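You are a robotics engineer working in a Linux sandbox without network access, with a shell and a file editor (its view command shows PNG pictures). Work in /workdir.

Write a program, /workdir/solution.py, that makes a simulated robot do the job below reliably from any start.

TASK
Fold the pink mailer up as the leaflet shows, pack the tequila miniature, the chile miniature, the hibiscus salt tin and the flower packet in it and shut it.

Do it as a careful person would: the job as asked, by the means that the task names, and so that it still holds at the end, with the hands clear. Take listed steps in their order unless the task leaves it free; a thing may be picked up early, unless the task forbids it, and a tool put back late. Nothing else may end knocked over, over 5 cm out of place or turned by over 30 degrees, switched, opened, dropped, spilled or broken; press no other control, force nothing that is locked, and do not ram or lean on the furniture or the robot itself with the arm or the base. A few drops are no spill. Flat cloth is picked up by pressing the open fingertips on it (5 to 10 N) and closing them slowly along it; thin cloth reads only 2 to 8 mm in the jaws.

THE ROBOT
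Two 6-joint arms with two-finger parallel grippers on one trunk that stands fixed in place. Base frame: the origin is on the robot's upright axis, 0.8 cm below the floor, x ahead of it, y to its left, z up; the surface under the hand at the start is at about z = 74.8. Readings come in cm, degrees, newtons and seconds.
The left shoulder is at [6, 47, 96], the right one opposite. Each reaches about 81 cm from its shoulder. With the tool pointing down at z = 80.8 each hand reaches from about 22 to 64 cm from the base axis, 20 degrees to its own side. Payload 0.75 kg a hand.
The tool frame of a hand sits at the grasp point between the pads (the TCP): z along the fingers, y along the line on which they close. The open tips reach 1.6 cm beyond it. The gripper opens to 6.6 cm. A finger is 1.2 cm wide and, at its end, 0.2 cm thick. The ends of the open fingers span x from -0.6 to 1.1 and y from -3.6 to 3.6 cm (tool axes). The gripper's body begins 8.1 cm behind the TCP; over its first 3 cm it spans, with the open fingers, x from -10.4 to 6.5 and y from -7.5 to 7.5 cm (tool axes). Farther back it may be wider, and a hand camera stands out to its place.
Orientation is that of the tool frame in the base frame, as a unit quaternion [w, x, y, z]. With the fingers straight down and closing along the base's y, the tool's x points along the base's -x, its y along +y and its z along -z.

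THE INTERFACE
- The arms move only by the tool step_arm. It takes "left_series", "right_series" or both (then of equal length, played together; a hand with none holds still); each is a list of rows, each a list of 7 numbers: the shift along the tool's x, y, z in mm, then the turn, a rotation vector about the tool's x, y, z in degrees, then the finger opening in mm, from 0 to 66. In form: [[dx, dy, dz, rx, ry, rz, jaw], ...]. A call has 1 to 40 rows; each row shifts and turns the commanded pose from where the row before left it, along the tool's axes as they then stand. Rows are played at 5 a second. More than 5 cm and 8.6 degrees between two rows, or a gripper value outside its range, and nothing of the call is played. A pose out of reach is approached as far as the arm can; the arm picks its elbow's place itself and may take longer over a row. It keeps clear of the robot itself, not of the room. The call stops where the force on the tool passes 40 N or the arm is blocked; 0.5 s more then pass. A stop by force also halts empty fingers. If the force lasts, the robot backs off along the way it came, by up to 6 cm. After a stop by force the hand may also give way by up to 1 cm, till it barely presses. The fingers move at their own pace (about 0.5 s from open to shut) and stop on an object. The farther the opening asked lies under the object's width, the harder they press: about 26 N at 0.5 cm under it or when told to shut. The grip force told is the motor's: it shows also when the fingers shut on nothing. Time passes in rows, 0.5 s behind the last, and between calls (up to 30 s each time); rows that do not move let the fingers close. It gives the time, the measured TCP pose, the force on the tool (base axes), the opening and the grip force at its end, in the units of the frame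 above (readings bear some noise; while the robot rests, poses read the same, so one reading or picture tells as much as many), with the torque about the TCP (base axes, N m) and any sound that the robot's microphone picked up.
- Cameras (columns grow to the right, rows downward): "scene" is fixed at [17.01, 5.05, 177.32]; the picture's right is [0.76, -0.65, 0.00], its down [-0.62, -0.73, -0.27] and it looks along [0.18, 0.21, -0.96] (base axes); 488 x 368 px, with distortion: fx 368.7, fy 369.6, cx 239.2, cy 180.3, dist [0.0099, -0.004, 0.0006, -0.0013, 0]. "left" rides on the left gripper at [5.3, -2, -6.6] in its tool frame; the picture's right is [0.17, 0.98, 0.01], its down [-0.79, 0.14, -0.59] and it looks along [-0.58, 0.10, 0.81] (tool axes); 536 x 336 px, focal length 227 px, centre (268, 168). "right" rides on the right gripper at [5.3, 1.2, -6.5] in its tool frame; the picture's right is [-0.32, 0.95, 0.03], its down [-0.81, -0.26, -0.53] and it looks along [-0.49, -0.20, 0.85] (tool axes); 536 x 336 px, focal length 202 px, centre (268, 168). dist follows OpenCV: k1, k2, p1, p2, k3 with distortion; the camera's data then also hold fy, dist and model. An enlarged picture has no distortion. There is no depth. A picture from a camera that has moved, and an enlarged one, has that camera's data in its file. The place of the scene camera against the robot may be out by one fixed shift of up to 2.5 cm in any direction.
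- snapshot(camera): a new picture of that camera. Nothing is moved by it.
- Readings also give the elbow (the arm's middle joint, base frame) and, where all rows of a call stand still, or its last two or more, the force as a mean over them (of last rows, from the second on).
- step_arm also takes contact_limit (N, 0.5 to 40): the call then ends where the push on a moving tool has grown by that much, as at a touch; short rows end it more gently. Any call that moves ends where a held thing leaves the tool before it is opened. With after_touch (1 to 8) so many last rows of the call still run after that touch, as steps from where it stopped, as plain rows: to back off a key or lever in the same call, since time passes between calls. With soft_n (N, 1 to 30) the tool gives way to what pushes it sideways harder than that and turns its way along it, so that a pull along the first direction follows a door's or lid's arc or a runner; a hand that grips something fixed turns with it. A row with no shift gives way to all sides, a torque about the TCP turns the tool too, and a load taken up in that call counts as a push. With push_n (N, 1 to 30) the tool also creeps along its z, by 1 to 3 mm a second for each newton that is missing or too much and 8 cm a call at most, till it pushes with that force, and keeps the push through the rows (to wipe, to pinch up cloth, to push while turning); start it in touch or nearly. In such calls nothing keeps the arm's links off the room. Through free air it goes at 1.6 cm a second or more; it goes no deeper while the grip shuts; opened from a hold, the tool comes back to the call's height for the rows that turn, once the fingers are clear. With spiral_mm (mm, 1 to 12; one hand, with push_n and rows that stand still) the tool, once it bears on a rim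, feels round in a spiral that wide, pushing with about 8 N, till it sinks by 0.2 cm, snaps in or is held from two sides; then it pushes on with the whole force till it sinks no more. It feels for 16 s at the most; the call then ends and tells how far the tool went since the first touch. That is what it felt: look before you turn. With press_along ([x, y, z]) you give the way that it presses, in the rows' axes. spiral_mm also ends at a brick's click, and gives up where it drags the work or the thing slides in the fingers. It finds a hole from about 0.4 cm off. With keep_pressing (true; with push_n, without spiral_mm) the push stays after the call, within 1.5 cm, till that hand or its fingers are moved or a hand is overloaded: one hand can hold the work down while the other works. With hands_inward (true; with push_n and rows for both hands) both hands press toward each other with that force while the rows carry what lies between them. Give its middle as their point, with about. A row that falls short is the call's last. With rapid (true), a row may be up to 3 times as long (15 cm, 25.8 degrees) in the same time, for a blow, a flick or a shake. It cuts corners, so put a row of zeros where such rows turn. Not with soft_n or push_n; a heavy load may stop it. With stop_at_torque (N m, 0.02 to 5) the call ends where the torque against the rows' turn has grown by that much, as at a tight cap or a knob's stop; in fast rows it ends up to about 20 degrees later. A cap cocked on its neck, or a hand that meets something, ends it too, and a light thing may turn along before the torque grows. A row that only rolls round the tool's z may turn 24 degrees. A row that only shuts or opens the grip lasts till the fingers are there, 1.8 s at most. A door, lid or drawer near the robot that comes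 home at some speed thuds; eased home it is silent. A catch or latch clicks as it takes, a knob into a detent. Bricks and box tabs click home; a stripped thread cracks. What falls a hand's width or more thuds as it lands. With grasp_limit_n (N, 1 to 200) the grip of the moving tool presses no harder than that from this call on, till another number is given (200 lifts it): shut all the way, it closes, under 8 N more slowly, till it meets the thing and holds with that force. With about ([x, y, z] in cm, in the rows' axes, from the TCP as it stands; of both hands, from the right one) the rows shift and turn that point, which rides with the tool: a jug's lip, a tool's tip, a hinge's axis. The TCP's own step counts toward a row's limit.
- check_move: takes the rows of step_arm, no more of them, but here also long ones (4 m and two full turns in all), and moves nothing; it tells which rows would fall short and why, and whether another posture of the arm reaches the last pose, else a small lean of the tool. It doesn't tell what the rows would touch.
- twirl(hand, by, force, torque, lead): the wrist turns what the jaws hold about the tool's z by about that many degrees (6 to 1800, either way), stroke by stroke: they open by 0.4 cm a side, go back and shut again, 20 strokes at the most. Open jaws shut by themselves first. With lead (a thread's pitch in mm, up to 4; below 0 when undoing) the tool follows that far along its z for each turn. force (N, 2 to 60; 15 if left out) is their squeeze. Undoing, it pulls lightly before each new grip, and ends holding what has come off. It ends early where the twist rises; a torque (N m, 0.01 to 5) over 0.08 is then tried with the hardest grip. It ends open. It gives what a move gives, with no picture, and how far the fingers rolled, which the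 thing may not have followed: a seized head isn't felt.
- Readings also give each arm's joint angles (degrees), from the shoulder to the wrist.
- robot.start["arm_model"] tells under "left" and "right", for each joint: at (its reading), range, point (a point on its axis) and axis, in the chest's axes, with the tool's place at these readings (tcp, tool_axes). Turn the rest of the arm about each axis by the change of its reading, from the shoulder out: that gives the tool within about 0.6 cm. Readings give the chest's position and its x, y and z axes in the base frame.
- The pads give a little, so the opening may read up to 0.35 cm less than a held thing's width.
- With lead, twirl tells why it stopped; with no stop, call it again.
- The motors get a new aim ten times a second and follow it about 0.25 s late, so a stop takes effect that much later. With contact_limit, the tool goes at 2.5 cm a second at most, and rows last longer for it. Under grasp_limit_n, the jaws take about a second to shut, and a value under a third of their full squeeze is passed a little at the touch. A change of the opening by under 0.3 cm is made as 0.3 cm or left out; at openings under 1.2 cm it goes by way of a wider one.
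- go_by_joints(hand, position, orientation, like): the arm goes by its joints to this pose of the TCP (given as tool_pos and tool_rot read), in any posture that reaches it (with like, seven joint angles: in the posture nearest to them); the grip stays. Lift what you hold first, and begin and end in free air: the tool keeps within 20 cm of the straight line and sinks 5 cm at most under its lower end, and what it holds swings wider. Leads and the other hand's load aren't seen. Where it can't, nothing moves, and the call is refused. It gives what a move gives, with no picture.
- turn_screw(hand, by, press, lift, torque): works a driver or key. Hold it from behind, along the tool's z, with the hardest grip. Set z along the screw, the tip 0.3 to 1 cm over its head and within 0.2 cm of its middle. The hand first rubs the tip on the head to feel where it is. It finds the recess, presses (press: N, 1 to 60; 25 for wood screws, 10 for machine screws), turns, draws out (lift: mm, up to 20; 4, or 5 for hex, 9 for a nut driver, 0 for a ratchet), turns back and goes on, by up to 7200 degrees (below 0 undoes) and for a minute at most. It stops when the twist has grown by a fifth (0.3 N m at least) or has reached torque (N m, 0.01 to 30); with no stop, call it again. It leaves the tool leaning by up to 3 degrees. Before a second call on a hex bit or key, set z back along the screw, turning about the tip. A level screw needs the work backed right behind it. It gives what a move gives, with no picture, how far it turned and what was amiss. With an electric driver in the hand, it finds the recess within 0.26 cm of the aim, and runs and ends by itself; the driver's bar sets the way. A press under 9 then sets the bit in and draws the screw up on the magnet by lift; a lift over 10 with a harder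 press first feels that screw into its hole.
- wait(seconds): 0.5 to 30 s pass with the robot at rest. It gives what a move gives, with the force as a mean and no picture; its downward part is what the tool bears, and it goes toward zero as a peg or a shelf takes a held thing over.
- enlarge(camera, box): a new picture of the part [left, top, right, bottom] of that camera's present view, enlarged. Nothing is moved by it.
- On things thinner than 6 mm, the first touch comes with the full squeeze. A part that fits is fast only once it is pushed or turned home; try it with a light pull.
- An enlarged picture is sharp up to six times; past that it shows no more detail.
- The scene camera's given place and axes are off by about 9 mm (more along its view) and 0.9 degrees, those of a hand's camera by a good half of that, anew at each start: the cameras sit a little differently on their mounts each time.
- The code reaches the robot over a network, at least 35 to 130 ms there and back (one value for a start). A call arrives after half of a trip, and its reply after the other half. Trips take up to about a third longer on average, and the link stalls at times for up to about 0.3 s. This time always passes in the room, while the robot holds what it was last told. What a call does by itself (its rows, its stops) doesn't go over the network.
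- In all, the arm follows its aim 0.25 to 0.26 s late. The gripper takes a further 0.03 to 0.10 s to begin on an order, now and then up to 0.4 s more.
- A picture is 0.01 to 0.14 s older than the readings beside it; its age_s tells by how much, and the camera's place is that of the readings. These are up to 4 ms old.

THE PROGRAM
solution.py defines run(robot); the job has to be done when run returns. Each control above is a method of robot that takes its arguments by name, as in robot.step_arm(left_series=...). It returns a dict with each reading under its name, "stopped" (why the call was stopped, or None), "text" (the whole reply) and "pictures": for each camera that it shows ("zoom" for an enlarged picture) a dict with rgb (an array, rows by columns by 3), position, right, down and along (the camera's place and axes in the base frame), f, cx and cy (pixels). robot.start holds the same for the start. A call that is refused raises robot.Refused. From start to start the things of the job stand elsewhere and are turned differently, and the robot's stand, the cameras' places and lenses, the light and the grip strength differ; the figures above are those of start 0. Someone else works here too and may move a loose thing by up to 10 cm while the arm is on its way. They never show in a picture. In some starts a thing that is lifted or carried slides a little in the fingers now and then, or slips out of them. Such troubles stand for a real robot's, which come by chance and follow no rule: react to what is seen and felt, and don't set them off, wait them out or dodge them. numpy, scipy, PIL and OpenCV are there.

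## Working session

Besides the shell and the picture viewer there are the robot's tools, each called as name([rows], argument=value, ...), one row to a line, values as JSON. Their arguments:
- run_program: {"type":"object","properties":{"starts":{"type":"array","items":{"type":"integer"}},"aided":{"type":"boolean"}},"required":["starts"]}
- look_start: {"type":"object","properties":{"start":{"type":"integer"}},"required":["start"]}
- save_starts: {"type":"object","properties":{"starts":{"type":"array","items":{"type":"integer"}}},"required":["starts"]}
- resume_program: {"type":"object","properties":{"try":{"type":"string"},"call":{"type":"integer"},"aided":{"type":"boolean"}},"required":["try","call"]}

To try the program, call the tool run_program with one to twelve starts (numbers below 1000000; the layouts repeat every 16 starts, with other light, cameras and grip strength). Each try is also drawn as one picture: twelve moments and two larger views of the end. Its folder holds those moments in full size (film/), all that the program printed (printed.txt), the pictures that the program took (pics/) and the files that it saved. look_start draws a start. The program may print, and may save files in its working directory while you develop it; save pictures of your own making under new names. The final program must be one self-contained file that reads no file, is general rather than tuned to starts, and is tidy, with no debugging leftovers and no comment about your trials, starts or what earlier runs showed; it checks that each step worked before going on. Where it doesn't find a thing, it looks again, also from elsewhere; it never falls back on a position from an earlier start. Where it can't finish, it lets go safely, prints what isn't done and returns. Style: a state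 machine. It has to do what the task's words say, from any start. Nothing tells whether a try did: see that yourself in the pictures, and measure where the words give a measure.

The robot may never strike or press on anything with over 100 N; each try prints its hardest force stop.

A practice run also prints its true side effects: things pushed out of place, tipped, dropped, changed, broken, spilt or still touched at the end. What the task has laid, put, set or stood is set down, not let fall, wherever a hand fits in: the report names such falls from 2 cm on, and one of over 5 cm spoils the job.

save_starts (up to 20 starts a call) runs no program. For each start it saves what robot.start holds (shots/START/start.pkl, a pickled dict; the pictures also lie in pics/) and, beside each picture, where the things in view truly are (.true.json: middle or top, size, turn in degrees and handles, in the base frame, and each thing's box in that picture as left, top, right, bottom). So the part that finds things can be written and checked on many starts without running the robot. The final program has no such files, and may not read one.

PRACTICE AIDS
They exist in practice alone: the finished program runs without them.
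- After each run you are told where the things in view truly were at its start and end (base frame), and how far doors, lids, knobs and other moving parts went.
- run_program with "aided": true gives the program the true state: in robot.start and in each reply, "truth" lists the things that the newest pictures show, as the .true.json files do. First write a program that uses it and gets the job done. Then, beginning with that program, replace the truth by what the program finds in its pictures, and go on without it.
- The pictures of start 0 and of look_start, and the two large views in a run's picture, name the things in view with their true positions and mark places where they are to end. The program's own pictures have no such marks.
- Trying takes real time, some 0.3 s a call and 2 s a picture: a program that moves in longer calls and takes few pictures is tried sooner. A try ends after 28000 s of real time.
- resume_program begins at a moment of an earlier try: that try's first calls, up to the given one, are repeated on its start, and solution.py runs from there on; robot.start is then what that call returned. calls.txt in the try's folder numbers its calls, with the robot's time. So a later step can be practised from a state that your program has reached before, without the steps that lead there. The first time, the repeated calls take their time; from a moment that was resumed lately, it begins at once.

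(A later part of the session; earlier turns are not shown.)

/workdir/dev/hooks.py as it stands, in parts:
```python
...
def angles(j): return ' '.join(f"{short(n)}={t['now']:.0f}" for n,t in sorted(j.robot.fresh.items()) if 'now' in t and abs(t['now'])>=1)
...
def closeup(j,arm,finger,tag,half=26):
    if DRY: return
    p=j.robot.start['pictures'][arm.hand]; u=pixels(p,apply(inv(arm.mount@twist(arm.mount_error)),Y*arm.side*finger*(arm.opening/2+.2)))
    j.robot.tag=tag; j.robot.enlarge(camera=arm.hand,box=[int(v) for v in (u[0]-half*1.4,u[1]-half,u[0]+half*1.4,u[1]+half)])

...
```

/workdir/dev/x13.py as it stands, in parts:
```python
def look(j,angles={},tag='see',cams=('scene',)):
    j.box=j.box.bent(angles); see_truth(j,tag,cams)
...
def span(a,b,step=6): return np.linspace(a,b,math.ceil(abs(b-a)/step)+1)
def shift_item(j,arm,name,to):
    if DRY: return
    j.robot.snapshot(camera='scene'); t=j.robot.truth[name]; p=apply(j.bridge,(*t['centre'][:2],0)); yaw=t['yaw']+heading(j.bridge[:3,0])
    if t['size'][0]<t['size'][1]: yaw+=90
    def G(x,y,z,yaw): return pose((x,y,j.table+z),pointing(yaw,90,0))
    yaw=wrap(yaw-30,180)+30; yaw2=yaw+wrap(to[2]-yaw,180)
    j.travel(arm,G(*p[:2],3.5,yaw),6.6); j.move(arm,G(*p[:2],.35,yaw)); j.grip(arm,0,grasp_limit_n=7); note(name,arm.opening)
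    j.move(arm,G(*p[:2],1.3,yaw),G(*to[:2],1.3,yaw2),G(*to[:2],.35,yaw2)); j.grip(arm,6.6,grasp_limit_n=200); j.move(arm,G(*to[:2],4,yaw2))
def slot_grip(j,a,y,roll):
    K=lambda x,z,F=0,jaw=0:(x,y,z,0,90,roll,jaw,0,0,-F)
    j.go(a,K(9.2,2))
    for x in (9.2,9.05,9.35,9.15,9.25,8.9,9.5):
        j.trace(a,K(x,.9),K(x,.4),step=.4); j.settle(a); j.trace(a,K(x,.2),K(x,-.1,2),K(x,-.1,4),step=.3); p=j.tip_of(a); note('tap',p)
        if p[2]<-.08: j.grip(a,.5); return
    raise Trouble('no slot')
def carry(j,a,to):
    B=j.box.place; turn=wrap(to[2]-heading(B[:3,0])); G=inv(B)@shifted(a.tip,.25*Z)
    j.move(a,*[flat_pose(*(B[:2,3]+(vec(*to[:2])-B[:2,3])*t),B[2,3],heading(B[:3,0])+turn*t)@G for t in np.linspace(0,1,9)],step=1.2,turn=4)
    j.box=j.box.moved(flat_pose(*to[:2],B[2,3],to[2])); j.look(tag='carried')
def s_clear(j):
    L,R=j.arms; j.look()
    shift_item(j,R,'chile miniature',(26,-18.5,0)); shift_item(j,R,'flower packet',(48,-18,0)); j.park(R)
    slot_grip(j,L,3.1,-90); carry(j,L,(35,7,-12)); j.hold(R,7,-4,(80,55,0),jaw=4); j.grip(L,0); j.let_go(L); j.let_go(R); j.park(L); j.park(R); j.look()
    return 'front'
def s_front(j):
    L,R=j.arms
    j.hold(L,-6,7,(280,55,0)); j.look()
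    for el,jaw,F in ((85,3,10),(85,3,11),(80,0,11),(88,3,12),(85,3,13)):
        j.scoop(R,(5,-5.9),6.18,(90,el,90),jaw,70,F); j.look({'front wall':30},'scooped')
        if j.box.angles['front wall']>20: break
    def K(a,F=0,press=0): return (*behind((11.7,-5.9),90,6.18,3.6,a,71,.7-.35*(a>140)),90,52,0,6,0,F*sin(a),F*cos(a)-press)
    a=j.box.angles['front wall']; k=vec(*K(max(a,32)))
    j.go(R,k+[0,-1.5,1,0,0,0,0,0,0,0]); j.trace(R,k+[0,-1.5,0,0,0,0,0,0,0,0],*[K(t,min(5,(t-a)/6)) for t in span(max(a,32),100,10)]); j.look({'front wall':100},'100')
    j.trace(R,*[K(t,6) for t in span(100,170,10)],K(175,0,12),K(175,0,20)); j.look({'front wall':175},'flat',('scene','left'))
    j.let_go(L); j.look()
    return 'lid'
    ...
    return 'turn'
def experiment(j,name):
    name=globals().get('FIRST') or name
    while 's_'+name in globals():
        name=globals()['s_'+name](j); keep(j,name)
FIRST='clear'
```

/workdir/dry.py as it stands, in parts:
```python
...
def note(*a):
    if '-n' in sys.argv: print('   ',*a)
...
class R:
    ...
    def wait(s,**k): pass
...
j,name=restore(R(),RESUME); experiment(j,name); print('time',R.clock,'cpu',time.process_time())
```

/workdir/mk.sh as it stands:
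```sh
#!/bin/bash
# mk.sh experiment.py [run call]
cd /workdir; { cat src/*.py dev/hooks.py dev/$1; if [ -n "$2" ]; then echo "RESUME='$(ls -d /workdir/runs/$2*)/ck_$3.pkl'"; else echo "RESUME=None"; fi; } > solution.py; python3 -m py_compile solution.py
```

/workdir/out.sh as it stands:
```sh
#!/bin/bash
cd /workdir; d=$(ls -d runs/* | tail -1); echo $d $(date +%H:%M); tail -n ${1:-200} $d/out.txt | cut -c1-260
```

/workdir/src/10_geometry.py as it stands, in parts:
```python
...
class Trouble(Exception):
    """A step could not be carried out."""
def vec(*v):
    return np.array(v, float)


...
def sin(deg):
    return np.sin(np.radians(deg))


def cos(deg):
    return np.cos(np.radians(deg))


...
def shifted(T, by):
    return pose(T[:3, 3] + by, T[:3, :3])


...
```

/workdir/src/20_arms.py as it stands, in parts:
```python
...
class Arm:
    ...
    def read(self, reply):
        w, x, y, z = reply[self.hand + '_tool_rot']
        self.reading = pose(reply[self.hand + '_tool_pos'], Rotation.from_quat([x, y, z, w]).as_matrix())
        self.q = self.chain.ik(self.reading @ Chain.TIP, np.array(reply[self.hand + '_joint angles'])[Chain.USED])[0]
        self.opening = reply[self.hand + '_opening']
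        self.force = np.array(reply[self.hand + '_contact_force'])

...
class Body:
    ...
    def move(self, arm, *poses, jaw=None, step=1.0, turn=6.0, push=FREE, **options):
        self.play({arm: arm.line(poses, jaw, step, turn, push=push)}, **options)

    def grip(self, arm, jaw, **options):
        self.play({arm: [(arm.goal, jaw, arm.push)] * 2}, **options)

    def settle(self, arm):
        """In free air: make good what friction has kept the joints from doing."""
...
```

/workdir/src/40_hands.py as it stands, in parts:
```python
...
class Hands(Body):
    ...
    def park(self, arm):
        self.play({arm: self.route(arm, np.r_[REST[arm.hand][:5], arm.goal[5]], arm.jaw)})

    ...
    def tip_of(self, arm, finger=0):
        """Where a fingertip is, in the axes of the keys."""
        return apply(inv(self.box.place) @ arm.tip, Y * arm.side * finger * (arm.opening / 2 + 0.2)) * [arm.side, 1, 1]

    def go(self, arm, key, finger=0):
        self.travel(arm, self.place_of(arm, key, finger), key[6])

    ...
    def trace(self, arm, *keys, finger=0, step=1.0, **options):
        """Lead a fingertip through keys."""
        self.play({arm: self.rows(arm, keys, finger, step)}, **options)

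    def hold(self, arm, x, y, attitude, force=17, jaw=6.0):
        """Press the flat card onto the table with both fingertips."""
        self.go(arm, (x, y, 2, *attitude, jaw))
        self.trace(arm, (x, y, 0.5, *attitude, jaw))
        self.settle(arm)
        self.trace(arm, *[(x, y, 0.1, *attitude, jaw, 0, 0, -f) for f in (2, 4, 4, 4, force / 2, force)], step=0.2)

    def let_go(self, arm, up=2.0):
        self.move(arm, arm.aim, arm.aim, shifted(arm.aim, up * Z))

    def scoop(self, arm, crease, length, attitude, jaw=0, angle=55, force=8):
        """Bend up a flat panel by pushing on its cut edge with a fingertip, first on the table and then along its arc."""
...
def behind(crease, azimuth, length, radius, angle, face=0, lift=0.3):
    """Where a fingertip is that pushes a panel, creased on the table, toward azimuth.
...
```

resume_program(try="023_start9", call=41, aided=true)

```text
start 9: the program ran to its end; ended at 148 s after 47 calls; force stops 0; side effects: the hand isn't clear of kit box; picture: runs/040_start9/film.png
truly, at the start (base frame, cm): pink mailer middle [31.8, 16.8, 74.4], turned -39.0 degrees; tequila miniature middle [22.1, 50.1, 75.2], turned 34.0 degrees; pink mailer inside top [32.1, 17.1, 74.5], turned -39.0 degrees; chile miniature middle [27.6, -9.7, 75.2], turned -47.0 degrees; hibiscus salt tin middle [40.2, 48.9, 75.1], turned 177.0 degrees; flower packet middle [42.7, -13.9, 75.2], turned -4.0 degrees; pink mailer front wall middle [26.2, 9.8, 74.4], turned to 0.0 degrees (shut 90.0, open 0.0); pink mailer right front ear middle [35.7, 2.3, 74.4], turned to -0.0 degrees (shut 90.0, open 0.0); pink mailer right outer wall middle [41.9, 8.7, 74.4], turned to -0.0 degrees (shut 90.0, open 0.0); pink mailer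 right wall top middle [44.5, 6.6, 74.4], turned to 0.0 degrees (shut 90.0, open 0.0); pink mailer left front ear middle [16.8, 17.5, 74.4], turned to -0.0 degrees (shut 90.0, open 0.0); pink mailer right inner wall middle [47.1, 4.5, 74.4], turned to 0.0 degrees (shut 90.0, open 0.0); pink mailer left lid wing middle [34.5, 37.5, 74.4], turned to 0.0 degrees (shut 90.0, open 0.0); pink mailer left back ear middle [27.9, 31.2, 74.4], turned to 0.0 degrees (shut 90.0, open 0.0); pink mailer left outer wall middle [21.8, 24.8, 74.4], turned to -0.0 degrees (shut 90.0, open 0.0); pink mailer back wall middle [37.4, 23.7, 74.4], turned to -0.0 degrees (shut 90.0, open 0.0)
truly, at the end (base frame, cm): pink mailer middle [31.5, 17.0, 74.4], turned -39.0 degrees; pink mailer inside top [31.7, 17.3, 74.5], turned -39.0 degrees; chile miniature middle [25.4, -17.8, 75.2], turned -89.0 degrees; hibiscus salt tin middle [40.2, 48.9, 75.1], turned 177.0 degrees; flower packet middle [39.7, -20.7, 75.2], turned -3.0 degrees; pink mailer left outer wall middle [21.5, 25.2, 74.4], turned to 0.0 degrees (shut 90.0, open 0.0); pink mailer left back ear middle [27.7, 31.5, 74.4], turned to 0.0 degrees (shut 90.0, open 0.0); pink mailer left wall top middle [18.9, 27.3, 74.4], turned to -0.0 degrees (shut 90.0, open 0.0); pink mailer back wall middle [37.1, 24.0, 74.4], turned to -0.0 degrees (shut 90.0, open 0.0); pink mailer left inner wall middle [16.3, 29.4, 74.4], turned to -0.0 degrees (shut 90.0, open 0.0); pink mailer left front ear middle [16.5, 17.8, 74.4], turned to 0.0 degrees (shut 90.0, open 0.0); pink mailer left lid wing middle [34.2, 37.8, 74.4], turned to 0.0 degrees (shut 90.0, open 0.0); pink mailer front wall middle [25.9, 10.1, 74.4], turned to 0.0 degrees (shut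 90.0, open 0.0); pink mailer lid middle [42.7, 30.8, 74.4], turned to 0.0 degrees (shut 90.0, open 0.0); pink mailer right back ear middle [46.4, 16.2, 74.4], turned to 0.0 degrees (shut 90.0, open 0.0); pink mailer right outer wall middle [41.5, 8.9, 74.4], turned to 0.0 degrees (shut 90.0, open 0.0)
truly, parts that move: pink mailer front wall turns from 90 (shut) to 0 (open) degrees: 0 at the start, 0 to 0 on the way, 0 at the end; pink mailer right front ear turns from 90 (shut) to 0 (open) degrees: -0 at the start, -0 to -0 on the way, -0 at the end; pink mailer right outer wall turns from 90 (shut) to 0 (open) degrees: -0 at the start, -0 to -0 on the way, 0 at the end; pink mailer right wall top turns from 90 (shut) to 0 (open) degrees: 0 at the start, 0 to 0 on the way, 0 at the end; pink mailer left front ear turns from 90 (shut) to 0 (open) degrees: -0 at the start, -0 to -0 on the way, 0 at the end; pink mailer right inner wall turns from 90 (shut) to 0 (open) degrees: 0 at the start, 0 to 0 on the way, 0 at the end; pink mailer left lid wing turns from 90 (shut) to 0 (open) degrees: 0 at the start, 0 to 0 on the way, 0 at the end; pink mailer left back ear turns from 90 (shut) to 0 (open) degrees: 0 at the start, 0 to 0 on the way, 0 at the end
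```

```bash
cd /workdir && ./out.sh 60; ./sheet.py last -15: 5 320
```

```text
runs/040_start9 03:00
[42 79s] see: |  | [31.8, 16.8, 74.4] -39.0 0
chile miniature 3.86
flower packet 0.0
tap [ 9.11  3.14 -0.03]
tap [ 8.99  3.18 -0.04]
tap [9.3  3.14 0.06]
tap [ 9.22  3.12 -0.01]
tap [ 9.33  3.12 -0.07]
tap [8.71 3.08 0.06]
tap [ 9.44  3.17 -0.03]
Traceback (most recent call last):
  File "solution.py", line 803, in run
    robot.job=j; experiment(j,name)
                 ~~~~~~~~~~^^^^^^^^
  File "solution.py", line 895, in experiment
    name=globals()['s_'+name](j); keep(j,name)
  File "solution.py", line 860, in s_clear
    slot_grip(j,L,3.1,-90); carry(j,L,(35,7,-12)); j.hold(R,7,-4,(80,55,0),jaw=4); j.grip(L,0); j.let_go(L); j.let_go(R); j.park(L); j.park(R); j.look()
    ~~~~~~~~~^^^^^^^^^^^^^
  File "solution.py", line 852, in slot_grip
    raise Trouble('no slot')
<run_path>.Trouble: no slot

/workdir/runs/040_start9 3
```

View /workdir/v/a.png

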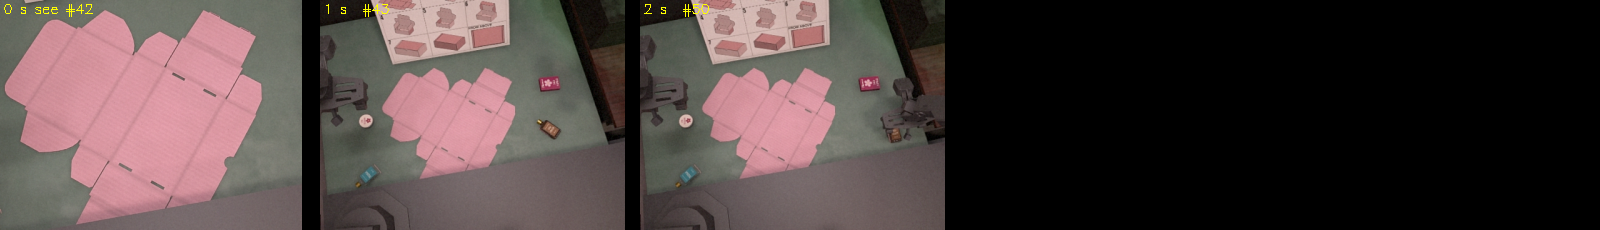

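```bash
cd /workdir && grep -h -B1 -A1 "carried" runs/02[5-8]*/out.txt | cut -c1-200 | head -30; python3 - <<'E'
s=open('/workdir/dev/x13.py').read()
a=s.index("def slot_grip"); b=s.index("def carry")
s=s[:a]+'''def slot_grip(j,a,y,roll):
    K=lambda x,z,F=0,jaw=0:(x,y,z,0,90,roll,jaw,0,0,-F)
    j.go(a,K(9.2,2))
    for x in (9.2,9.1,9.3,9.15,9.25,9,9.4):
        j.trace(a,K(x,.9),K(x,.4),step=.4); j.settle(a); j.trace(a,K(x,.2),K(x,-.15,2),K(x,-.15,5),step=.3); p=j.tip_of(a)
        j.grip(a,1.3); note('tap',p,a.opening,j.tip_of(a)); closeup(j,a,0,'tap')
        if a.opening<.7: return
        j.let_go(a,1); j.look()
    raise Trouble('no slot')
'''+s[b:]
s=s.replace("shift_item(j,R,'flower packet',(48,-18,0)); ","shift_item(j,R,'flower packet',(44,-19,0)); ").replace("note(name,arm.opening)\n","note(name,arm.opening)\n    if arm.opening<1: j.grip(arm,6.6,grasp_limit_n=200); j.move(arm,shifted(arm.aim,4*Z)); return\n")
open('/workdir/dev/x13.py','w').write(s)
E
./mk.sh x13.py 023 41
```

```text
(no output)
```

resume_program(try="023_start9", call=41, aided=true)

```text
start 9: the program ran to its end; ended at 187 s after 60 calls; force stops 1, the hardest at 40 N; side effects: kit box back is still touched; picture: runs/041_start9/film.png
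truly, at the start (base frame, cm): pink mailer middle [31.8, 16.8, 74.4], turned -39.0 degrees; tequila miniature middle [22.1, 50.1, 75.2], turned 34.0 degrees; pink mailer inside top [32.1, 17.1, 74.5], turned -39.0 degrees; chile miniature middle [27.6, -9.7, 75.2], turned -47.0 degrees; hibiscus salt tin middle [40.2, 48.9, 75.1], turned 177.0 degrees; flower packet middle [42.7, -13.9, 75.2], turned -4.0 degrees; pink mailer front wall middle [26.2, 9.8, 74.4], turned to 0.0 degrees (shut 90.0, open 0.0); pink mailer right front ear middle [35.7, 2.3, 74.4], turned to -0.0 degrees (shut 90.0, open 0.0); pink mailer right outer wall middle [41.9, 8.7, 74.4], turned to -0.0 degrees (shut 90.0, open 0.0); pink mailer right wall top middle [44.5, 6.6, 74.4], turned to 0.0 degrees (shut 90.0, open 0.0); pink mailer left front ear middle [16.8, 17.5, 74.4], turned to -0.0 degrees (shut 90.0, open 0.0); pink mailer right inner wall middle [47.1, 4.5, 74.4], turned to 0.0 degrees (shut 90.0, open 0.0); pink mailer left lid wing middle [34.5, 37.5, 74.4], turned to 0.0 degrees (shut 90.0, open 0.0); pink mailer left back ear middle [27.9, 31.2, 74.4], turned to 0.0 degrees (shut 90.0, open 0.0); pink mailer left outer wall middle [21.8, 24.8, 74.4], turned to -0.0 degrees (shut 90.0, open 0.0); pink mailer back wall middle [37.4, 23.7, 74.4], turned to -0.0 degrees (shut 90.0, open 0.0)
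truly, at the end (base frame, cm): pink mailer middle [36.1, 9.4, 74.4], turned -9.0 degrees; tequila miniature middle [22.1, 50.1, 75.2], turned 34.0 degrees; pink mailer inside top [36.1, 9.8, 74.5], turned -9.0 degrees; chile miniature middle [25.4, -17.8, 75.2], turned -89.0 degrees; hibiscus salt tin middle [40.2, 48.9, 75.1], turned 177.0 degrees; flower packet middle [39.7, -20.7, 75.2], turned -3.0 degrees; pink mailer right back ear middle [49.4, 16.1, 74.4], turned to 0.5 degrees (shut 90.0, open 0.0); pink mailer front wall middle [34.6, 0.6, 74.4], turned to -0.1 degrees (shut 90.0, open 0.0); pink mailer back wall middle [37.5, 18.3, 74.4], turned to 0.0 degrees (shut 90.0, open 0.0); pink mailer right front ear middle [46.6, -1.3, 74.4], turned to 0.7 degrees (shut 90.0, open 0.0); pink mailer right outer wall middle [48.8, 7.3, 74.4], turned to 0.3 degrees (shut 90.0, open 0.0); pink mailer right lid wing middle [49.8, 25.2, 74.4], turned to 0.6 degrees (shut 90.0, open 0.0); pink mailer lid middle [39.0, 26.9, 74.4], turned to 0.1 degrees (shut 90.0, open 0.0); pink mailer right wall top middle [52.1, 6.8, 74.4], turned to 0.0 degrees (shut 90.0, open 0.0); pink mailer right inner wall middle [55.4, 6.2, 74.4], turned to -0.0 degrees (shut 90.0, open 0.0); pink mailer left front ear middle [22.7, 2.7, 74.4], turned to 0.0 degrees (shut 90.0, open 0.0)
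truly, parts that move: pink mailer front wall turns from 90 (shut) to 0 (open) degrees: 0 at the start, -0.3 to 9.3 on the way, -0.1 at the end; pink mailer right front ear turns from 90 (shut) to 0 (open) degrees: -0 at the start, -0 to 0.9 on the way, 0.7 at the end; pink mailer right outer wall turns from 90 (shut) to 0 (open) degrees: -0 at the start, -0 to 1.8 on the way, 0.3 at the end; pink mailer right wall top turns from 90 (shut) to 0 (open) degrees: 0 at the start, 0 to 0.1 on the way, 0 at the end; pink mailer left front ear turns from 90 (shut) to 0 (open) degrees: -0 at the start, -0 to -0 on the way, 0 at the end; pink mailer right inner wall turns from 90 (shut) to 0 (open) degrees: 0 at the start, 0 to 0 on the way, -0 at the end; pink mailer left lid wing turns from 90 (shut) to 0 (open) degrees: 0 at the start, 0 to 0 on the way, -0 at the end; pink mailer left back ear turns from 90 (shut) to 0 (open) degrees: 0 at the start, 0 to 0 on the way, 0 at the end
```

```bash
cd /workdir && ./out.sh 60; ./sheet.py last -15: 5 320
```

```text
runs/041_start9 03:03
[42 79s] see: |  | [31.8, 16.8, 74.4] -39.0 0
chile miniature 3.86
flower packet 0.0
tap [ 9.17  3.18 -0.08] 0.12 [ 9.25  3.19 -0.1 ]
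[64 124s] carried: l [-9.3  3.8  0.2] e[-0.1  0.6  0. ] r [ -3.8 -31.9  33.6] e[-0.  -0.2  0.3] |  | [34.4, 8.1, 74.5] -12.0 1
[76 146s] see: l [-7.9 33.9 30.7] e[-0.2 -0.4  0.1] r [ -3.4 -32.5  33.5] e[ 0.2 -0.3  0.2] |  | [34.5, 8.1, 74.4] -12.0 0
=== front at call 76, 146s, cpu 1
[82 159s] see: l [6.1 7.1 0.4] e[0.1 0.1 0.3] r [ -3.4 -32.7  33.5] e[ 0.2 -0.3  0.2] |  | [34.5, 8.1, 74.4] -12.0 0
  land [-0.5  -0.24]
  edge [-0.1  -0.22]
  seat [-0.09 -0.23]
  up [1.42 3.4 ] -0.34
[90 174s] scooped: l [6.7 8.2 0.4] e[0.7 1.2 0.3] r [  4.7 -11.8   2.8] e[-0.3  0.1 -0.3] |  | [35.4, 9.0, 74.4] -11.0 0
  land [-0.41 -0.21]
  edge [-0.16 -0.24]
  edge [-0.16 -0.23]
  edge [-0.13 -0.04]
  seat [-0.15 -0.21]
   >> 101 stopped in row 19 (right hand): the force on the tool passed its limit at 40 N (the readings are from after the stop); the commanded pose is now the measured one
Traceback (most recent call last):
  File "solution.py", line 803, in run
    robot.job=j; experiment(j,name)
                 ~~~~~~~~~~^^^^^^^^
  File "solution.py", line 898, in experiment
    name=globals()['s_'+name](j); keep(j,name)
  File "solution.py", line 869, in s_front
    j.scoop(R,(5,-5.9),6.18,(90,el,90),jaw,70,F); j.look({'front wall':30},'scooped')
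    ~~~~~~~^^^^^^^^^^^^^^^^^^^^^^^^^^^^^^^^^^^^^
  File "solution.py", line 695, in scoop
    self.trace(arm, key(0, depth, force, 4), *rise, finger=finger, step=0.7)
    ~~~~~~~~~~^^^^^^^^^^^^^^^^^^^^^^^^^^^^^^^^^^^^^^^^^^^^^^^^^^^^^^^^^^^^^^
  File "solution.py", line 654, in trace
    self.play({arm: self.rows(arm, keys, finger, step)}, **options)
    ~~~~~~~~~^^^^^^^^^^^^^^^^^^^^^^^^^^^^^^^^^^^^^^^^^^^^^^^^^^^^^^
  File "solution.py", line 278, in play
    raise Trouble(reply['stopped'])
<run_path>.Trouble: stopped in row 19 (right hand): the force on the tool passed its limit at 40 N (the readings are from after the stop); the commanded pose is now the measured one

/workdir/runs/041_start9 8
```

View /workdir/v/a.png

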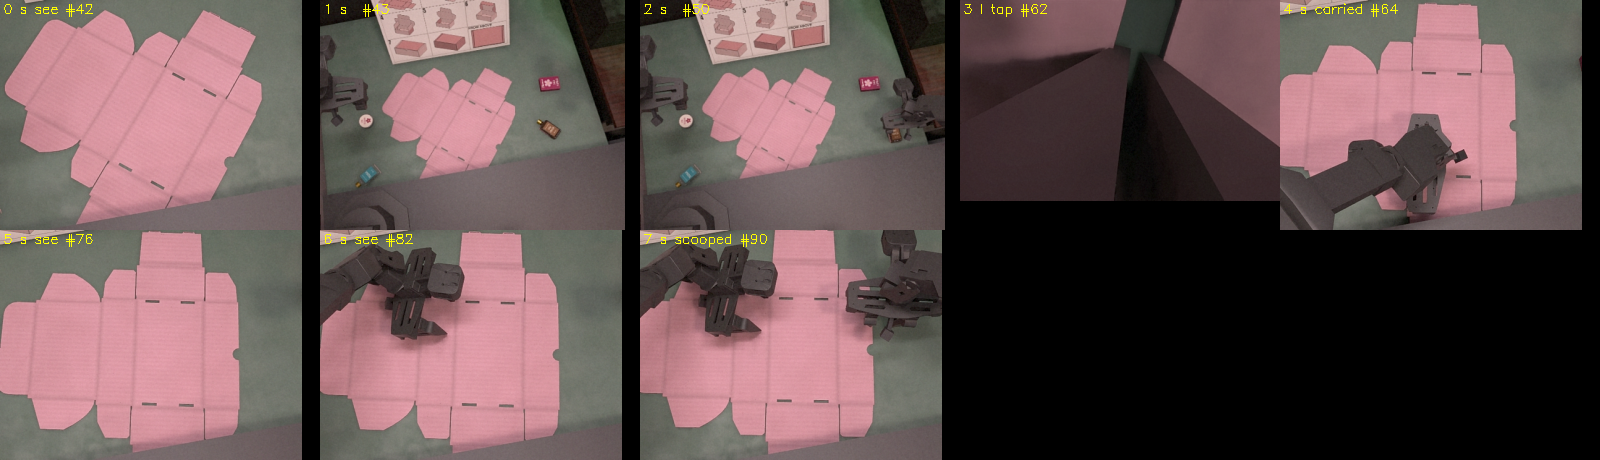

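```bash
cd /workdir && python3 - <<'E'
s=open('/workdir/dev/x13.py').read()
s=s.replace("j.hold(L,-6,7,(280,55,0)); j.look()","j.hold(L,-2,-1.5,(285,50,0)); j.look()").replace("jaw,70,F","jaw,60,F").replace("(5,-5.9),6.18","(4,-5.9),6.18").replace("'front wall']>20: break\n","'front wall']>15: break\n    j.let_go(L); j.hold(L,-4,1.7,(280,52,0)); j.look()\n").replace("FIRST='clear'","")
open('/workdir/dev/x13.py','w').write(s)
E
./mk.sh x13.py 041 76; ./dry.py -q | grep -v s_lid
```

```text
scoop:695 trace r n=19 [55 49 61  2 65 66] hand:rail -1.6@18
scoop:697 trace r n=8 [53 42 78  3 55 64] hand:rail -1.6@0
s_front:874 travel r n=21 [ 38  40  97  64  26 -95] mailer:tip 1.0@20
s_front:875 trace r n=10 [ 45  54  70  43  30 -66] mailer:fing -0.9@8
== lid
let_go:664 move r n=3 [ 45  53  70  42  30 -65] mailer:brkt 0.9@0
== turn
time 98.39999999999996 cpu 1.27048972
```

resume_program(try="041_start9", call=76, aided=true)

```text
start 9: the program ran to its end; ended at 205 s after 36 calls; force stops 1, the hardest at 40 N; side effects: kit box is still touched; kit box front is still touched; kit box right front ear is still touched; picture: runs/042_start9/film.png
truly, at the start (base frame, cm): pink mailer middle [31.8, 16.8, 74.4], turned -39.0 degrees; tequila miniature middle [22.1, 50.1, 75.2], turned 34.0 degrees; pink mailer inside top [32.1, 17.1, 74.5], turned -39.0 degrees; chile miniature middle [27.6, -9.7, 75.2], turned -47.0 degrees; hibiscus salt tin middle [40.2, 48.9, 75.1], turned 177.0 degrees; flower packet middle [42.7, -13.9, 75.2], turned -4.0 degrees; pink mailer front wall middle [26.2, 9.8, 74.4], turned to 0.0 degrees (shut 90.0, open 0.0); pink mailer right front ear middle [35.7, 2.3, 74.4], turned to -0.0 degrees (shut 90.0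, open 0.0); pink mailer right outer wall middle [41.9, 8.7, 74.4], turned to -0.0 degrees (shut 90.0, open 0.0); pink mailer right wall top middle [44.5, 6.6, 74.4], turned to 0.0 degrees (shut 90.0, open 0.0); pink mailer left front ear middle [16.8, 17.5, 74.4], turned to -0.0 degrees (shut 90.0, open 0.0); pink mailer right inner wall middle [47.1, 4.5, 74.4], turned to 0.0 degrees (shut 90.0, open 0.0); pink mailer left lid wing middle [34.5, 37.5, 74.4], turned to 0.0 degrees (shut 90.0, open 0.0); pink mailer left back ear middle [27.9, 31.2, 74.4], turned to 0.0 degrees (shut 90.0, open 0.0); pink mailer left outer wall middle [21.8, 24.8, 74.4], turned to -0.0 degrees (shut 90.0, open 0.0); pink mailer back wall middle [37.4, 23.7, 74.4], turned to -0.0 degrees (shut 90.0, open 0.0)
truly, at the end (base frame, cm): pink mailer middle [36.3, 9.1, 74.4], turned 0.0 degrees; tequila miniature middle [22.1, 50.1, 75.2], turned 34.0 degrees; pink mailer inside top [36.3, 9.5, 74.5], turned 0.0 degrees; chile miniature middle [25.4, -17.8, 75.2], turned -89.0 degrees; hibiscus salt tin middle [40.2, 48.9, 75.1], turned 177.0 degrees; flower packet middle [39.7, -20.7, 75.2], turned -3.0 degrees; pink mailer right front ear middle [48.4, 5.2, 76.5], turned to -4.0 degrees (shut 90.0, open 0.0); pink mailer right outer wall middle [49.2, 9.1, 74.4], turned to 0.0 degrees (shut 90.0, open 0.0); pink mailer front wall middle [36.3, 5.5, 76.4], turned to 137.3 degrees (shut 90.0, open 0.0); pink mailer right wall top middle [52.6, 9.0, 74.4], turned to 0.7 degrees (shut 90.0, open 0.0); pink mailer back wall middle [36.4, 18.1, 74.4], turned to 0.0 degrees (shut 90.0, open 0.0); pink mailer right inner wall middle [55.9, 9.0, 74.4], turned to 0.0 degrees (shut 90.0, open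 0.0); pink mailer right back ear middle [48.5, 17.9, 74.4], turned to 0.5 degrees (shut 90.0, open 0.0); pink mailer lid middle [36.4, 26.9, 74.4], turned to 0.0 degrees (shut 90.0, open 0.0); pink mailer right lid wing middle [47.4, 26.9, 74.4], turned to 0.6 degrees (shut 90.0, open 0.0); pink mailer left outer wall middle [23.4, 9.2, 74.4], turned to 0.1 degrees (shut 90.0, open 0.0)
truly, parts that move: pink mailer front wall turns from 90 (shut) to 0 (open) degrees: 0 at the start, 0 to 137.4 on the way, 137.3 at the end; pink mailer right front ear turns from 90 (shut) to 0 (open) degrees: -0 at the start, -4 to 0.9 on the way, -4 at the end; pink mailer right outer wall turns from 90 (shut) to 0 (open) degrees: -0 at the start, -0 to 0.7 on the way, 0 at the end; pink mailer right wall top turns from 90 (shut) to 0 (open) degrees: 0 at the start, 0 to 0.7 on the way, 0.7 at the end; pink mailer left front ear turns from 90 (shut) to 0 (open) degrees: -0 at the start, -0 to -0 on the way, 0 at the end; pink mailer right inner wall turns from 90 (shut) to 0 (open) degrees: 0 at the start, 0 to 0 on the way, 0 at the end; pink mailer left lid wing turns from 90 (shut) to 0 (open) degrees: 0 at the start, 0 to 0 on the way, -0 at the end; pink mailer left back ear turns from 90 (shut) to 0 (open) degrees: 0 at the start, 0 to 0 on the way, 0 at the end
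```

```bash
cd /workdir && ./out.sh 60; ./sheet.py last -15: 5 320
```

```text
runs/042_start9 03:06
[81 159s] see: l [ 2.1 -1.6  0.5] e[ 0.1 -0.1  0.4] r [ -3.4 -32.7  33.4] e[ 0.2 -0.3  0.2] |  | [34.6, 8.0, 74.4] -12.0 0
  land [-0.42 -0.2 ]
  edge [-0.13 -0.23]
  seat [-0.11 -0.24]
  up [2.69 3.36] -1.34
[91 174s] scooped: l [ 2.2 -1.3  0.5] e[0.2 0.1 0.4] r [  3.6 -11.8   2.9] e[-0.4  0.1 -0.2] | FW=2 | [34.7, 8.1, 74.4] -12.0 0
  land [-0.39 -0.14]
  edge [-0.12 -0.17]
  seat [-0.12 -0.19]
  up [1.69 3.62] -0.41
[102 188s] scooped: l [ 2.2 -1.2  0.5] e[0.4 0.4 0.4] r [  3.7 -11.8   2.8] e[-0.3  0.1 -0.3] | FW=16 | [34.9, 8.5, 74.4] -10.0 0
[108 194s] see: l [4.  1.7 0.5] e[-0.  -0.   0.4] r [  3.3 -12.3   2.9] e[-0.3  0.  -0.3] | FW=16 | [34.9, 8.3, 74.4] -10.0 0
[111 203s] 100: l [4.5 2.8 0.5] e[0.5 0.9 0.4] r [11.5 -6.3  3. ] e[-0.2 -0.3 -0.5] | FW=72 | [35.6, 8.9, 74.4] -5.0 0
   >> 112 stopped in row 11 (right hand): the force on the tool passed its limit at 40 N (the readings are from after the stop); the commanded pose is now the measured one
Traceback (most recent call last):
  File "solution.py", line 803, in run
    robot.job=j; experiment(j,name)
                 ~~~~~~~~~~^^^^^^^^
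  File "solution.py", line 899, in experiment
    name=globals()['s_'+name](j); keep(j,name)
  File "solution.py", line 875, in s_front
    j.trace(R,*[K(t,6) for t in span(100,170,10)],K(175,0,12),K(175,0,20)); j.look({'front wall':175},'flat',('scene','left'))
    ~~~~~~~^^^^^^^^^^^^^^^^^^^^^^^^^^^^^^^^^^^^^^^^^^^^^^^^^^^^^^^^^^^^^^^
  File "solution.py", line 654, in trace
    self.play({arm: self.rows(arm, keys, finger, step)}, **options)
    ~~~~~~~~~^^^^^^^^^^^^^^^^^^^^^^^^^^^^^^^^^^^^^^^^^^^^^^^^^^^^^^
  File "solution.py", line 278, in play
    raise Trouble(reply['stopped'])
<run_path>.Trouble: stopped in row 11 (right hand): the force on the tool passed its limit at 40 N (the readings are from after the stop); the commanded pose is now the measured one

/workdir/runs/042_start9 5
```

View /workdir/v/a.png

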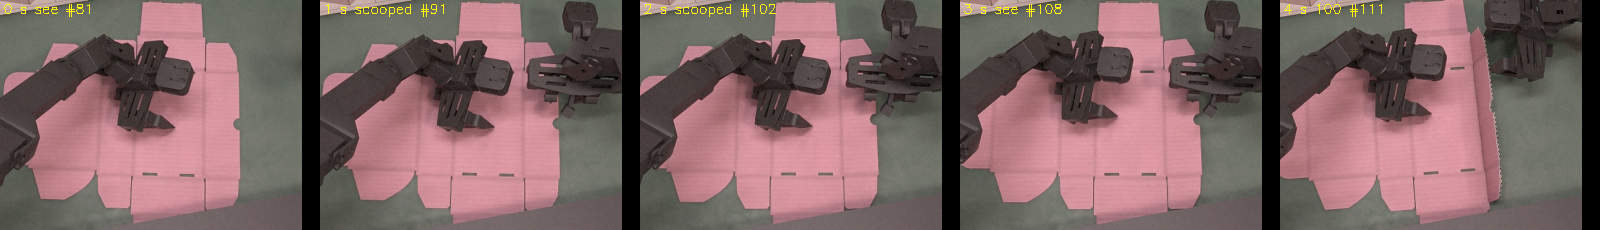

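```bash
cd /workdir && python3 - <<'E'
s=open('/workdir/dev/x13.py').read()
a=s.index("def s_clear"); b=s.index("def experiment")
open('/workdir/dev/common.py','w').write(s[:a]+s[b:])
E
sed -i 's#dev/hooks.py dev#dev/hooks.py dev/common.py dev#' mk.sh
cat > dev/x14.py <<'E'
def s_front(j):
    L,R=j.arms
    j.hold(L,0,0,(285,48,0)); j.look()
    for el,jaw,F in ((80,3,11),(80,0,11),(85,3,12),(85,3,13)):
        j.scoop(R,(3,-5.9),6.18,(90,el,90),jaw,55,F); j.look({'front wall':23},'scooped')
        if j.box.angles['front wall']>10: break
    j.let_go(L); j.hold(L,-2,1.5,(285,48,0)); j.look()
    def K(a,F=0): return (*behind((2.7,-5.9),90,6.18,4.8,a,66,.2),90,55,90,0,0,F*sin(a),F*cos(a))
    a=j.box.angles['front wall']; k=vec(*K(max(a,16)))
    j.go(R,k+[0,-1,1,0,0,0,0,0,0,0]); j.trace(R,k+[0,-1,0,0,0,0,0,0,0,0],*[K(t,min(4,(t-a)/6)) for t in span(max(a,16),80,10)]); j.look({'front wall':80},'80')
    for hold in (0,0,0,0,0,10,30,30,90,0):
        j.trace(R,*[K(t,min(4,(t-70)/12)) for t in span(70,135,10)],K(137,6))
        for w in range(math.ceil(hold/30)): j.robot.wait(seconds=min(30,hold))
        j.look(tag=f'in {hold}'); note(R.force)
        j.trace(R,*[K(t) for t in span(135,60,12)]); j.look(tag='out')
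    for w in range(3): j.robot.wait(seconds=30); j.look(tag='waited')
    return 'x'
E
./mk.sh x14.py 041 76; ./dry.py -q | grep -v mailer: | head
```

```text
== x
time 82.00000000000003 cpu 0.903116459
```

resume_program(try="041_start9", call=76, aided=true)

```text
start 9: the program ran to its end; ended at 504 s after 90 calls; force stops 0; side effects: kit box is still touched; picture: runs/043_start9/film.png
truly, at the start (base frame, cm): pink mailer middle [31.8, 16.8, 74.4], turned -39.0 degrees; tequila miniature middle [22.1, 50.1, 75.2], turned 34.0 degrees; pink mailer inside top [32.1, 17.1, 74.5], turned -39.0 degrees; chile miniature middle [27.6, -9.7, 75.2], turned -47.0 degrees; hibiscus salt tin middle [40.2, 48.9, 75.1], turned 177.0 degrees; flower packet middle [42.7, -13.9, 75.2], turned -4.0 degrees; pink mailer front wall middle [26.2, 9.8, 74.4], turned to 0.0 degrees (shut 90.0, open 0.0); pink mailer right front ear middle [35.7, 2.3, 74.4], turned to -0.0 degrees (shut 90.0, open 0.0); pink mailer right outer wall middle [41.9, 8.7, 74.4], turned to -0.0 degrees (shut 90.0, open 0.0); pink mailer right wall top middle [44.5, 6.6, 74.4], turned to 0.0 degrees (shut 90.0, open 0.0); pink mailer left front ear middle [16.8, 17.5, 74.4], turned to -0.0 degrees (shut 90.0, open 0.0); pink mailer right inner wall middle [47.1, 4.5, 74.4], turned to 0.0 degrees (shut 90.0, open 0.0); pink mailer left lid wing middle [34.5, 37.5, 74.4], turned to 0.0 degrees (shut 90.0, open 0.0); pink mailer left back ear middle [27.9, 31.2, 74.4], turned to 0.0 degrees (shut 90.0, open 0.0); pink mailer left outer wall middle [21.8, 24.8, 74.4], turned to -0.0 degrees (shut 90.0, open 0.0); pink mailer back wall middle [37.4, 23.7, 74.4], turned to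 -0.0 degrees (shut 90.0, open 0.0)
truly, at the end (base frame, cm): pink mailer middle [34.7, 7.8, 74.4], turned -12.0 degrees; tequila miniature middle [22.1, 50.1, 75.2], turned 34.0 degrees; pink mailer inside top [34.8, 8.2, 74.5], turned -12.0 degrees; chile miniature middle [25.4, -17.8, 75.2], turned -89.0 degrees; hibiscus salt tin middle [40.2, 48.9, 75.1], turned 177.0 degrees; pink mailer front wall middle [33.5, 1.6, 77.4], turned to 81.7 degrees (shut 90.0, open 0.0); pink mailer back wall middle [36.6, 16.6, 74.4], turned to 0.0 degrees (shut 90.0, open 0.0); pink mailer right front ear middle [45.3, -0.9, 77.3], turned to -1.1 degrees (shut 90.0, open 0.0); pink mailer right outer wall middle [47.4, 5.2, 74.4], turned to -0.0 degrees (shut 90.0, open 0.0); pink mailer right back ear middle [48.4, 14.0, 74.4], turned to 0.5 degrees (shut 90.0, open 0.0); pink mailer right wall top middle [50.7, 4.5, 74.4], turned to 0.0 degrees (shut 90.0, open 0.0); pink mailer left front ear middle [21.6, 4.0, 77.3], turned to -1.1 degrees (shut 90.0, open 0.0); pink mailer left outer wall middle [22.1, 10.4, 74.4], turned to 0.0 degrees (shut 90.0, open 0.0); pink mailer lid middle [38.3, 25.2, 74.4], turned to -0.0 degrees (shut 90.0, open 0.0); pink mailer left back ear middle [24.7, 18.9, 74.4], turned to 0.0 degrees (shut 90.0, open 0.0); pink mailer right inner wall middle [54.0, 3.8, 74.4], turned to -0.0 degrees (shut 90.0, open 0.0)
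truly, parts that move: pink mailer front wall turns from 90 (shut) to 0 (open) degrees: 0 at the start, 0 to 137.3 on the way, 81.7 at the end; pink mailer right front ear turns from 90 (shut) to 0 (open) degrees: -0 at the start, -5.3 to 0.9 on the way, -1.1 at the end; pink mailer right outer wall turns from 90 (shut) to 0 (open) degrees: -0 at the start, -0 to 0.6 on the way, -0 at the end; pink mailer right wall top turns from 90 (shut) to 0 (open) degrees: 0 at the start, 0 to 0.1 on the way, 0 at the end; pink mailer left front ear turns from 90 (shut) to 0 (open) degrees: -0 at the start, -5.3 to -0 on the way, -1.1 at the end; pink mailer right inner wall turns from 90 (shut) to 0 (open) degrees: 0 at the start, 0 to 0 on the way, -0 at the end; pink mailer left lid wing turns from 90 (shut) to 0 (open) degrees: 0 at the start, 0 to 0 on the way, -0 at the end; pink mailer left back ear turns from 90 (shut) to 0 (open) degrees: 0 at the start, 0 to 0 on the way, 0 at the end
```

```bash
cd /workdir && ./out.sh 60 | sed 's/l \[[^]]*\] e\[[^]]*\]//'
```

```text
runs/043_start9 03:14
[81 159s] see:  r [ -3.4 -32.7  33.4] e[ 0.2 -0.3  0.2] |  | [34.5, 8.0, 74.4] -12.0 0
  land [-0.59 -0.21]
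  edge [-0.13 -0.22]
  seat [-0.1  -0.23]
  up [3.09 4.06] -1.08
[92 174s] scooped:  r [  2.7 -11.6   3.1] e[-0.3  0.3 -0.2] | FW=6 | [34.6, 8.0, 74.4] -12.0 0
  land [-0.41 -0.1 ]
  edge [-0.12 -0.19]
  seat [-0.12 -0.2 ]
  up [1.93 3.94] -0.39
[103 186s] scooped:  r [  2.8 -13.4   2.9] e[-0.2  0.1 -0.1] | FW=21 | [34.6, 8.0, 74.4] -12.0 0
[111 194s] see:  r [  2.8 -13.5   2.9] e[-0.2  0.1 -0.1] | FW=21 | [34.7, 7.8, 74.4] -12.0 0
[114 199s] 80:  r [ 2.7 -7.   4.6] e[ 0.  -0.1  0.1] | FW=80 | [34.7, 7.8, 74.4] -12.0 0
[116 202s] in 0:  r [ 2.6 -2.8  3.2] e[-0.1 -0.2 -0.1] | FW=136 LFE=-3 RFE=-3 | [34.7, 7.8, 74.4] -12.0 0
[ -6.2 -12.7   6.4]
[118 204s] out:  r [ 2.3 -8.4  3.8] e[-0.4  0.2 -0.1] | FW=70 LFE=-1 RFE=-1 | [34.7, 7.8, 74.4] -12.0 0
[120 207s] in 0:  r [ 2.4 -2.7  3.2] e[-0.3 -0.2 -0. ] | FW=137 LFE=-3 RFE=-3 | [34.7, 7.8, 74.4] -12.0 0
[ -6.6 -11.5   7. ]
[122 209s] out:  r [ 2.3 -8.4  3.9] e[-0.4  0.2 -0. ] | FW=73 LFE=-1 RFE=-1 | [34.7, 7.8, 74.4] -12.0 0
[124 212s] in 0:  r [ 2.3 -2.7  3.2] e[-0.4 -0.1 -0. ] | FW=137 LFE=-4 RFE=-4 | [34.7, 7.8, 74.4] -12.0 0
[ -6.7 -12.1   6.2]
[126 214s] out:  r [ 2.3 -8.5  3.8] e[-0.4  0.1 -0.1] | FW=76 LFE=-1 RFE=-1 | [34.7, 7.8, 74.4] -12.0 0
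[128 217s] in 0:  r [ 2.3 -2.7  3.2] e[-0.4 -0.1 -0.1] | FW=137 LFE=-4 RFE=-4 | [34.7, 7.8, 74.4] -12.0 0
[ -6.4 -12.3   6.9]
[130 219s] out:  r [ 2.3 -8.5  3.8] e[-0.4  0.1 -0. ] | FW=78 LFE=-1 RFE=-1 | [34.7, 7.8, 74.4] -12.0 0
[132 221s] in 0:  r [ 2.4 -2.7  3.2] e[-0.3 -0.1 -0. ] | FW=137 LFE=-4 RFE=-4 | [34.7, 7.8, 74.4] -12.0 0
[ -6.8 -12.9   6.9]
[134 224s] out:  r [ 2.3 -8.5  3.8] e[-0.4  0.1 -0. ] | FW=79 LFE=-1 RFE=-1 | [34.7, 7.8, 74.4] -12.0 0
[137 237s] in 10:  r [ 2.3 -2.7  3.3] e[-0.4 -0.2  0. ] | FW=136 LFE=-4 RFE=-4 | [34.7, 7.8, 74.4] -12.0 0
[ -7.  -11.4   6.5]
[139 240s] out:  r [ 2.2 -8.5  3.8] e[-0.5  0.1 -0. ] | FW=81 LFE=-1 RFE=-1 | [34.7, 7.8, 74.4] -12.0 0
[142 272s] in 30:  r [ 2.3 -2.6  3.2] e[-0.4 -0.1 -0. ] | FW=137 LFE=-5 RFE=-5 | [34.7, 7.8, 74.4] -12.0 0
[ -5.8 -11.6   6.8]
[144 275s] out:  r [ 2.2 -8.6  3.9] e[-0.5  0.   0. ] | FW=82 LFE=-1 RFE=-1 | [34.7, 7.8, 74.4] -12.0 0
[147 308s] in 30:  r [ 2.2 -2.6  3.3] e[-0.5 -0.1  0. ] | FW=137 LFE=-4 RFE=-4 | [34.7, 7.8, 74.4] -12.0 0
[ -4.6 -10.7   6.9]
[149 310s] out:  r [ 2.4 -8.6  3.8] e[-0.3  0.1 -0.1] | FW=82 LFE=-1 RFE=-1 | [34.7, 7.8, 74.4] -12.0 0
[154 404s] in 90:  r [ 2.3 -2.8  3.2] e[-0.4 -0.2 -0. ] | FW=136 LFE=-3 RFE=-3 | [34.7, 7.8, 74.4] -12.0 0
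[ -5.8 -11.    5.7]
[156 407s] out:  r [ 2.3 -8.6  3.8] e[-0.4  0.  -0. ] | FW=82 LFE=-1 RFE=-1 | [34.7, 7.8, 74.4] -12.0 0
[158 410s] in 0:  r [ 2.3 -2.7  3.2] e[-0.4 -0.2 -0. ] | FW=136 LFE=-3 RFE=-3 | [34.7, 7.8, 74.4] -12.0 0
[ -6.5 -11.8   5.9]
[160 412s] out:  r [ 2.2 -8.6  3.8] e[-0.5  0.  -0.1] | FW=82 LFE=-1 RFE=-1 | [34.7, 7.8, 74.4] -12.0 0
[162 443s] waited:  r [ 2.2 -8.6  3.8] e[-0.5  0.  -0.1] | FW=82 LFE=-1 RFE=-1 | [34.7, 7.8, 74.4] -12.0 0
[164 473s] waited:  r [ 2.2 -8.6  3.8] e[-0.5  0.  -0.1] | FW=82 LFE=-1 RFE=-1 | [34.7, 7.8, 74.4] -12.0 0
[166 504s] waited:  r [ 2.2 -8.6  3.8] e[-0.5  0.  -0.1] | FW=82 LFE=-1 RFE=-1 | [34.7, 7.8, 74.4] -12.0 0
=== x at call 166, 504s, cpu 1
```

```bash
cd /workdir && cat > dev/x15.py <<'E'
def s_front(j):
    L,R=j.arms
    j.hold(R,2,-1,(85,55,0)); j.look()
    for el,jaw,F in ((85,3,11),(85,3,11),(80,0,11),(88,3,12),(85,3,13)):
        j.scoop(L,(-1,11.98),17.22,(270,el,90),jaw,35,F); j.look({'lid':8},'scooped')
        if j.box.angles['lid']>4: break
    j.let_go(R); j.go(R,(3,-14,4,90,80,90,3)); j.hold(L,-1,-.5,(285,48,0)); j.look()
    for el,jaw,F in ((80,3,12),(80,0,12),(85,3,12),(85,3,13)):
        j.scoop(R,(3,-5.9),6.18,(90,el,90),jaw,55,F); j.look({'front wall':23},'scooped')
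        if j.box.angles['front wall']>14: break
    def F(a,f=0,press=0): return (*behind((0,-5.9),90,6.18,4.8,a,69,.6),90,np.interp(a,(70,135),(50,32)),0,6,0,f*sin(a),f*cos(a)-press)
    a=j.box.angles['front wall']; k=vec(*F(max(a,19)))
    j.go(R,k+[0,-1.2,1,0,0,0,0,0,0,0]); j.trace(R,k+[0,-1.2,0,0,0,0,0,0,0,0],*[F(t,min(4,(t-a)/6)) for t in span(max(a,19),135,10)],F(136,6,9)); j.look({'front wall':135},'135')
    j.let_go(L); j.look()
    return 'lid'
def s_lid(j):
    L,R=j.arms
    def K(a,r=None):
        r=r or np.interp(a,(0,8,20),(22.2,21.8,21))
        return (0,5.9+r*cos(a),.1+r*sin(a),265,np.interp(a,(0,12,90,180),(50,25,25,55)),90,0)
    j.go(L,(0,30.8,3,265,55,90,0)); j.trace(L,K(0,24.2),K(0))
    j.trace(L,*[K(t) for t in span(0,115,4)],step=2); j.look({'back wall':90,'lid':30},'arc1')
    j.trace(L,*[K(t) for t in span(115,40,8)],step=2); j.look({'back wall':45,'lid':14},'back')
    def K(a,F=0,r=8.6): return (0,5.9+r*cos(a),r*sin(a),265,np.interp(a,(50,90,160),(20,25,55)),90,0,0,-F*sin(a),F*cos(a))
    j.go(L,K(38)); j.trace(L,*[K(t,min(2.5,(t-38)/20)) for t in span(38,120)]); j.look({'back wall':114,'lid':20},'120')
    j.trace(L,*[K(t,3) for t in span(120,138)],K(139,5),step=.6); j.look({'back wall':135,'lid':12},'139')
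    j.robot.wait(seconds=20); j.look(tag='waited',cams=('scene','right'))
    j.trace(L,*[K(t) for t in span(139,70)]); j.look({'back wall':82,'lid':12})
    def F(a): return (*behind((0,-5.9),90,6.18,4.8,a,69,.6),90,np.interp(a,(70,135),(50,32)),0,6)
    j.trace(R,*[F(t) for t in span(135,60,12)]); j.look({'front wall':82})
    j.park(L); j.park(R); j.look(tag='parked',cams=('scene','right'))
    return 'turn'
E
./mk.sh x15.py 041 76; ./dry.py -q
```

```text
s_front:877 travel r n=46 [ 51  32 115 -76 -17  54] mailer:tip 0.9@45 q5 1
s_front:877 trace r n=21 [ 54  42 102 -46 -28  30] mailer:cam 0.9@20
== lid
s_lid:889 trace l n=15 [ 33  30 113  83  46 -41] mailer:motor -3.4@11
s_lid:895 park r n=41 [ 52 -15 100   0  88  80] q5 2
== turn
time 104.59999999999998 cpu 6.461412258
```

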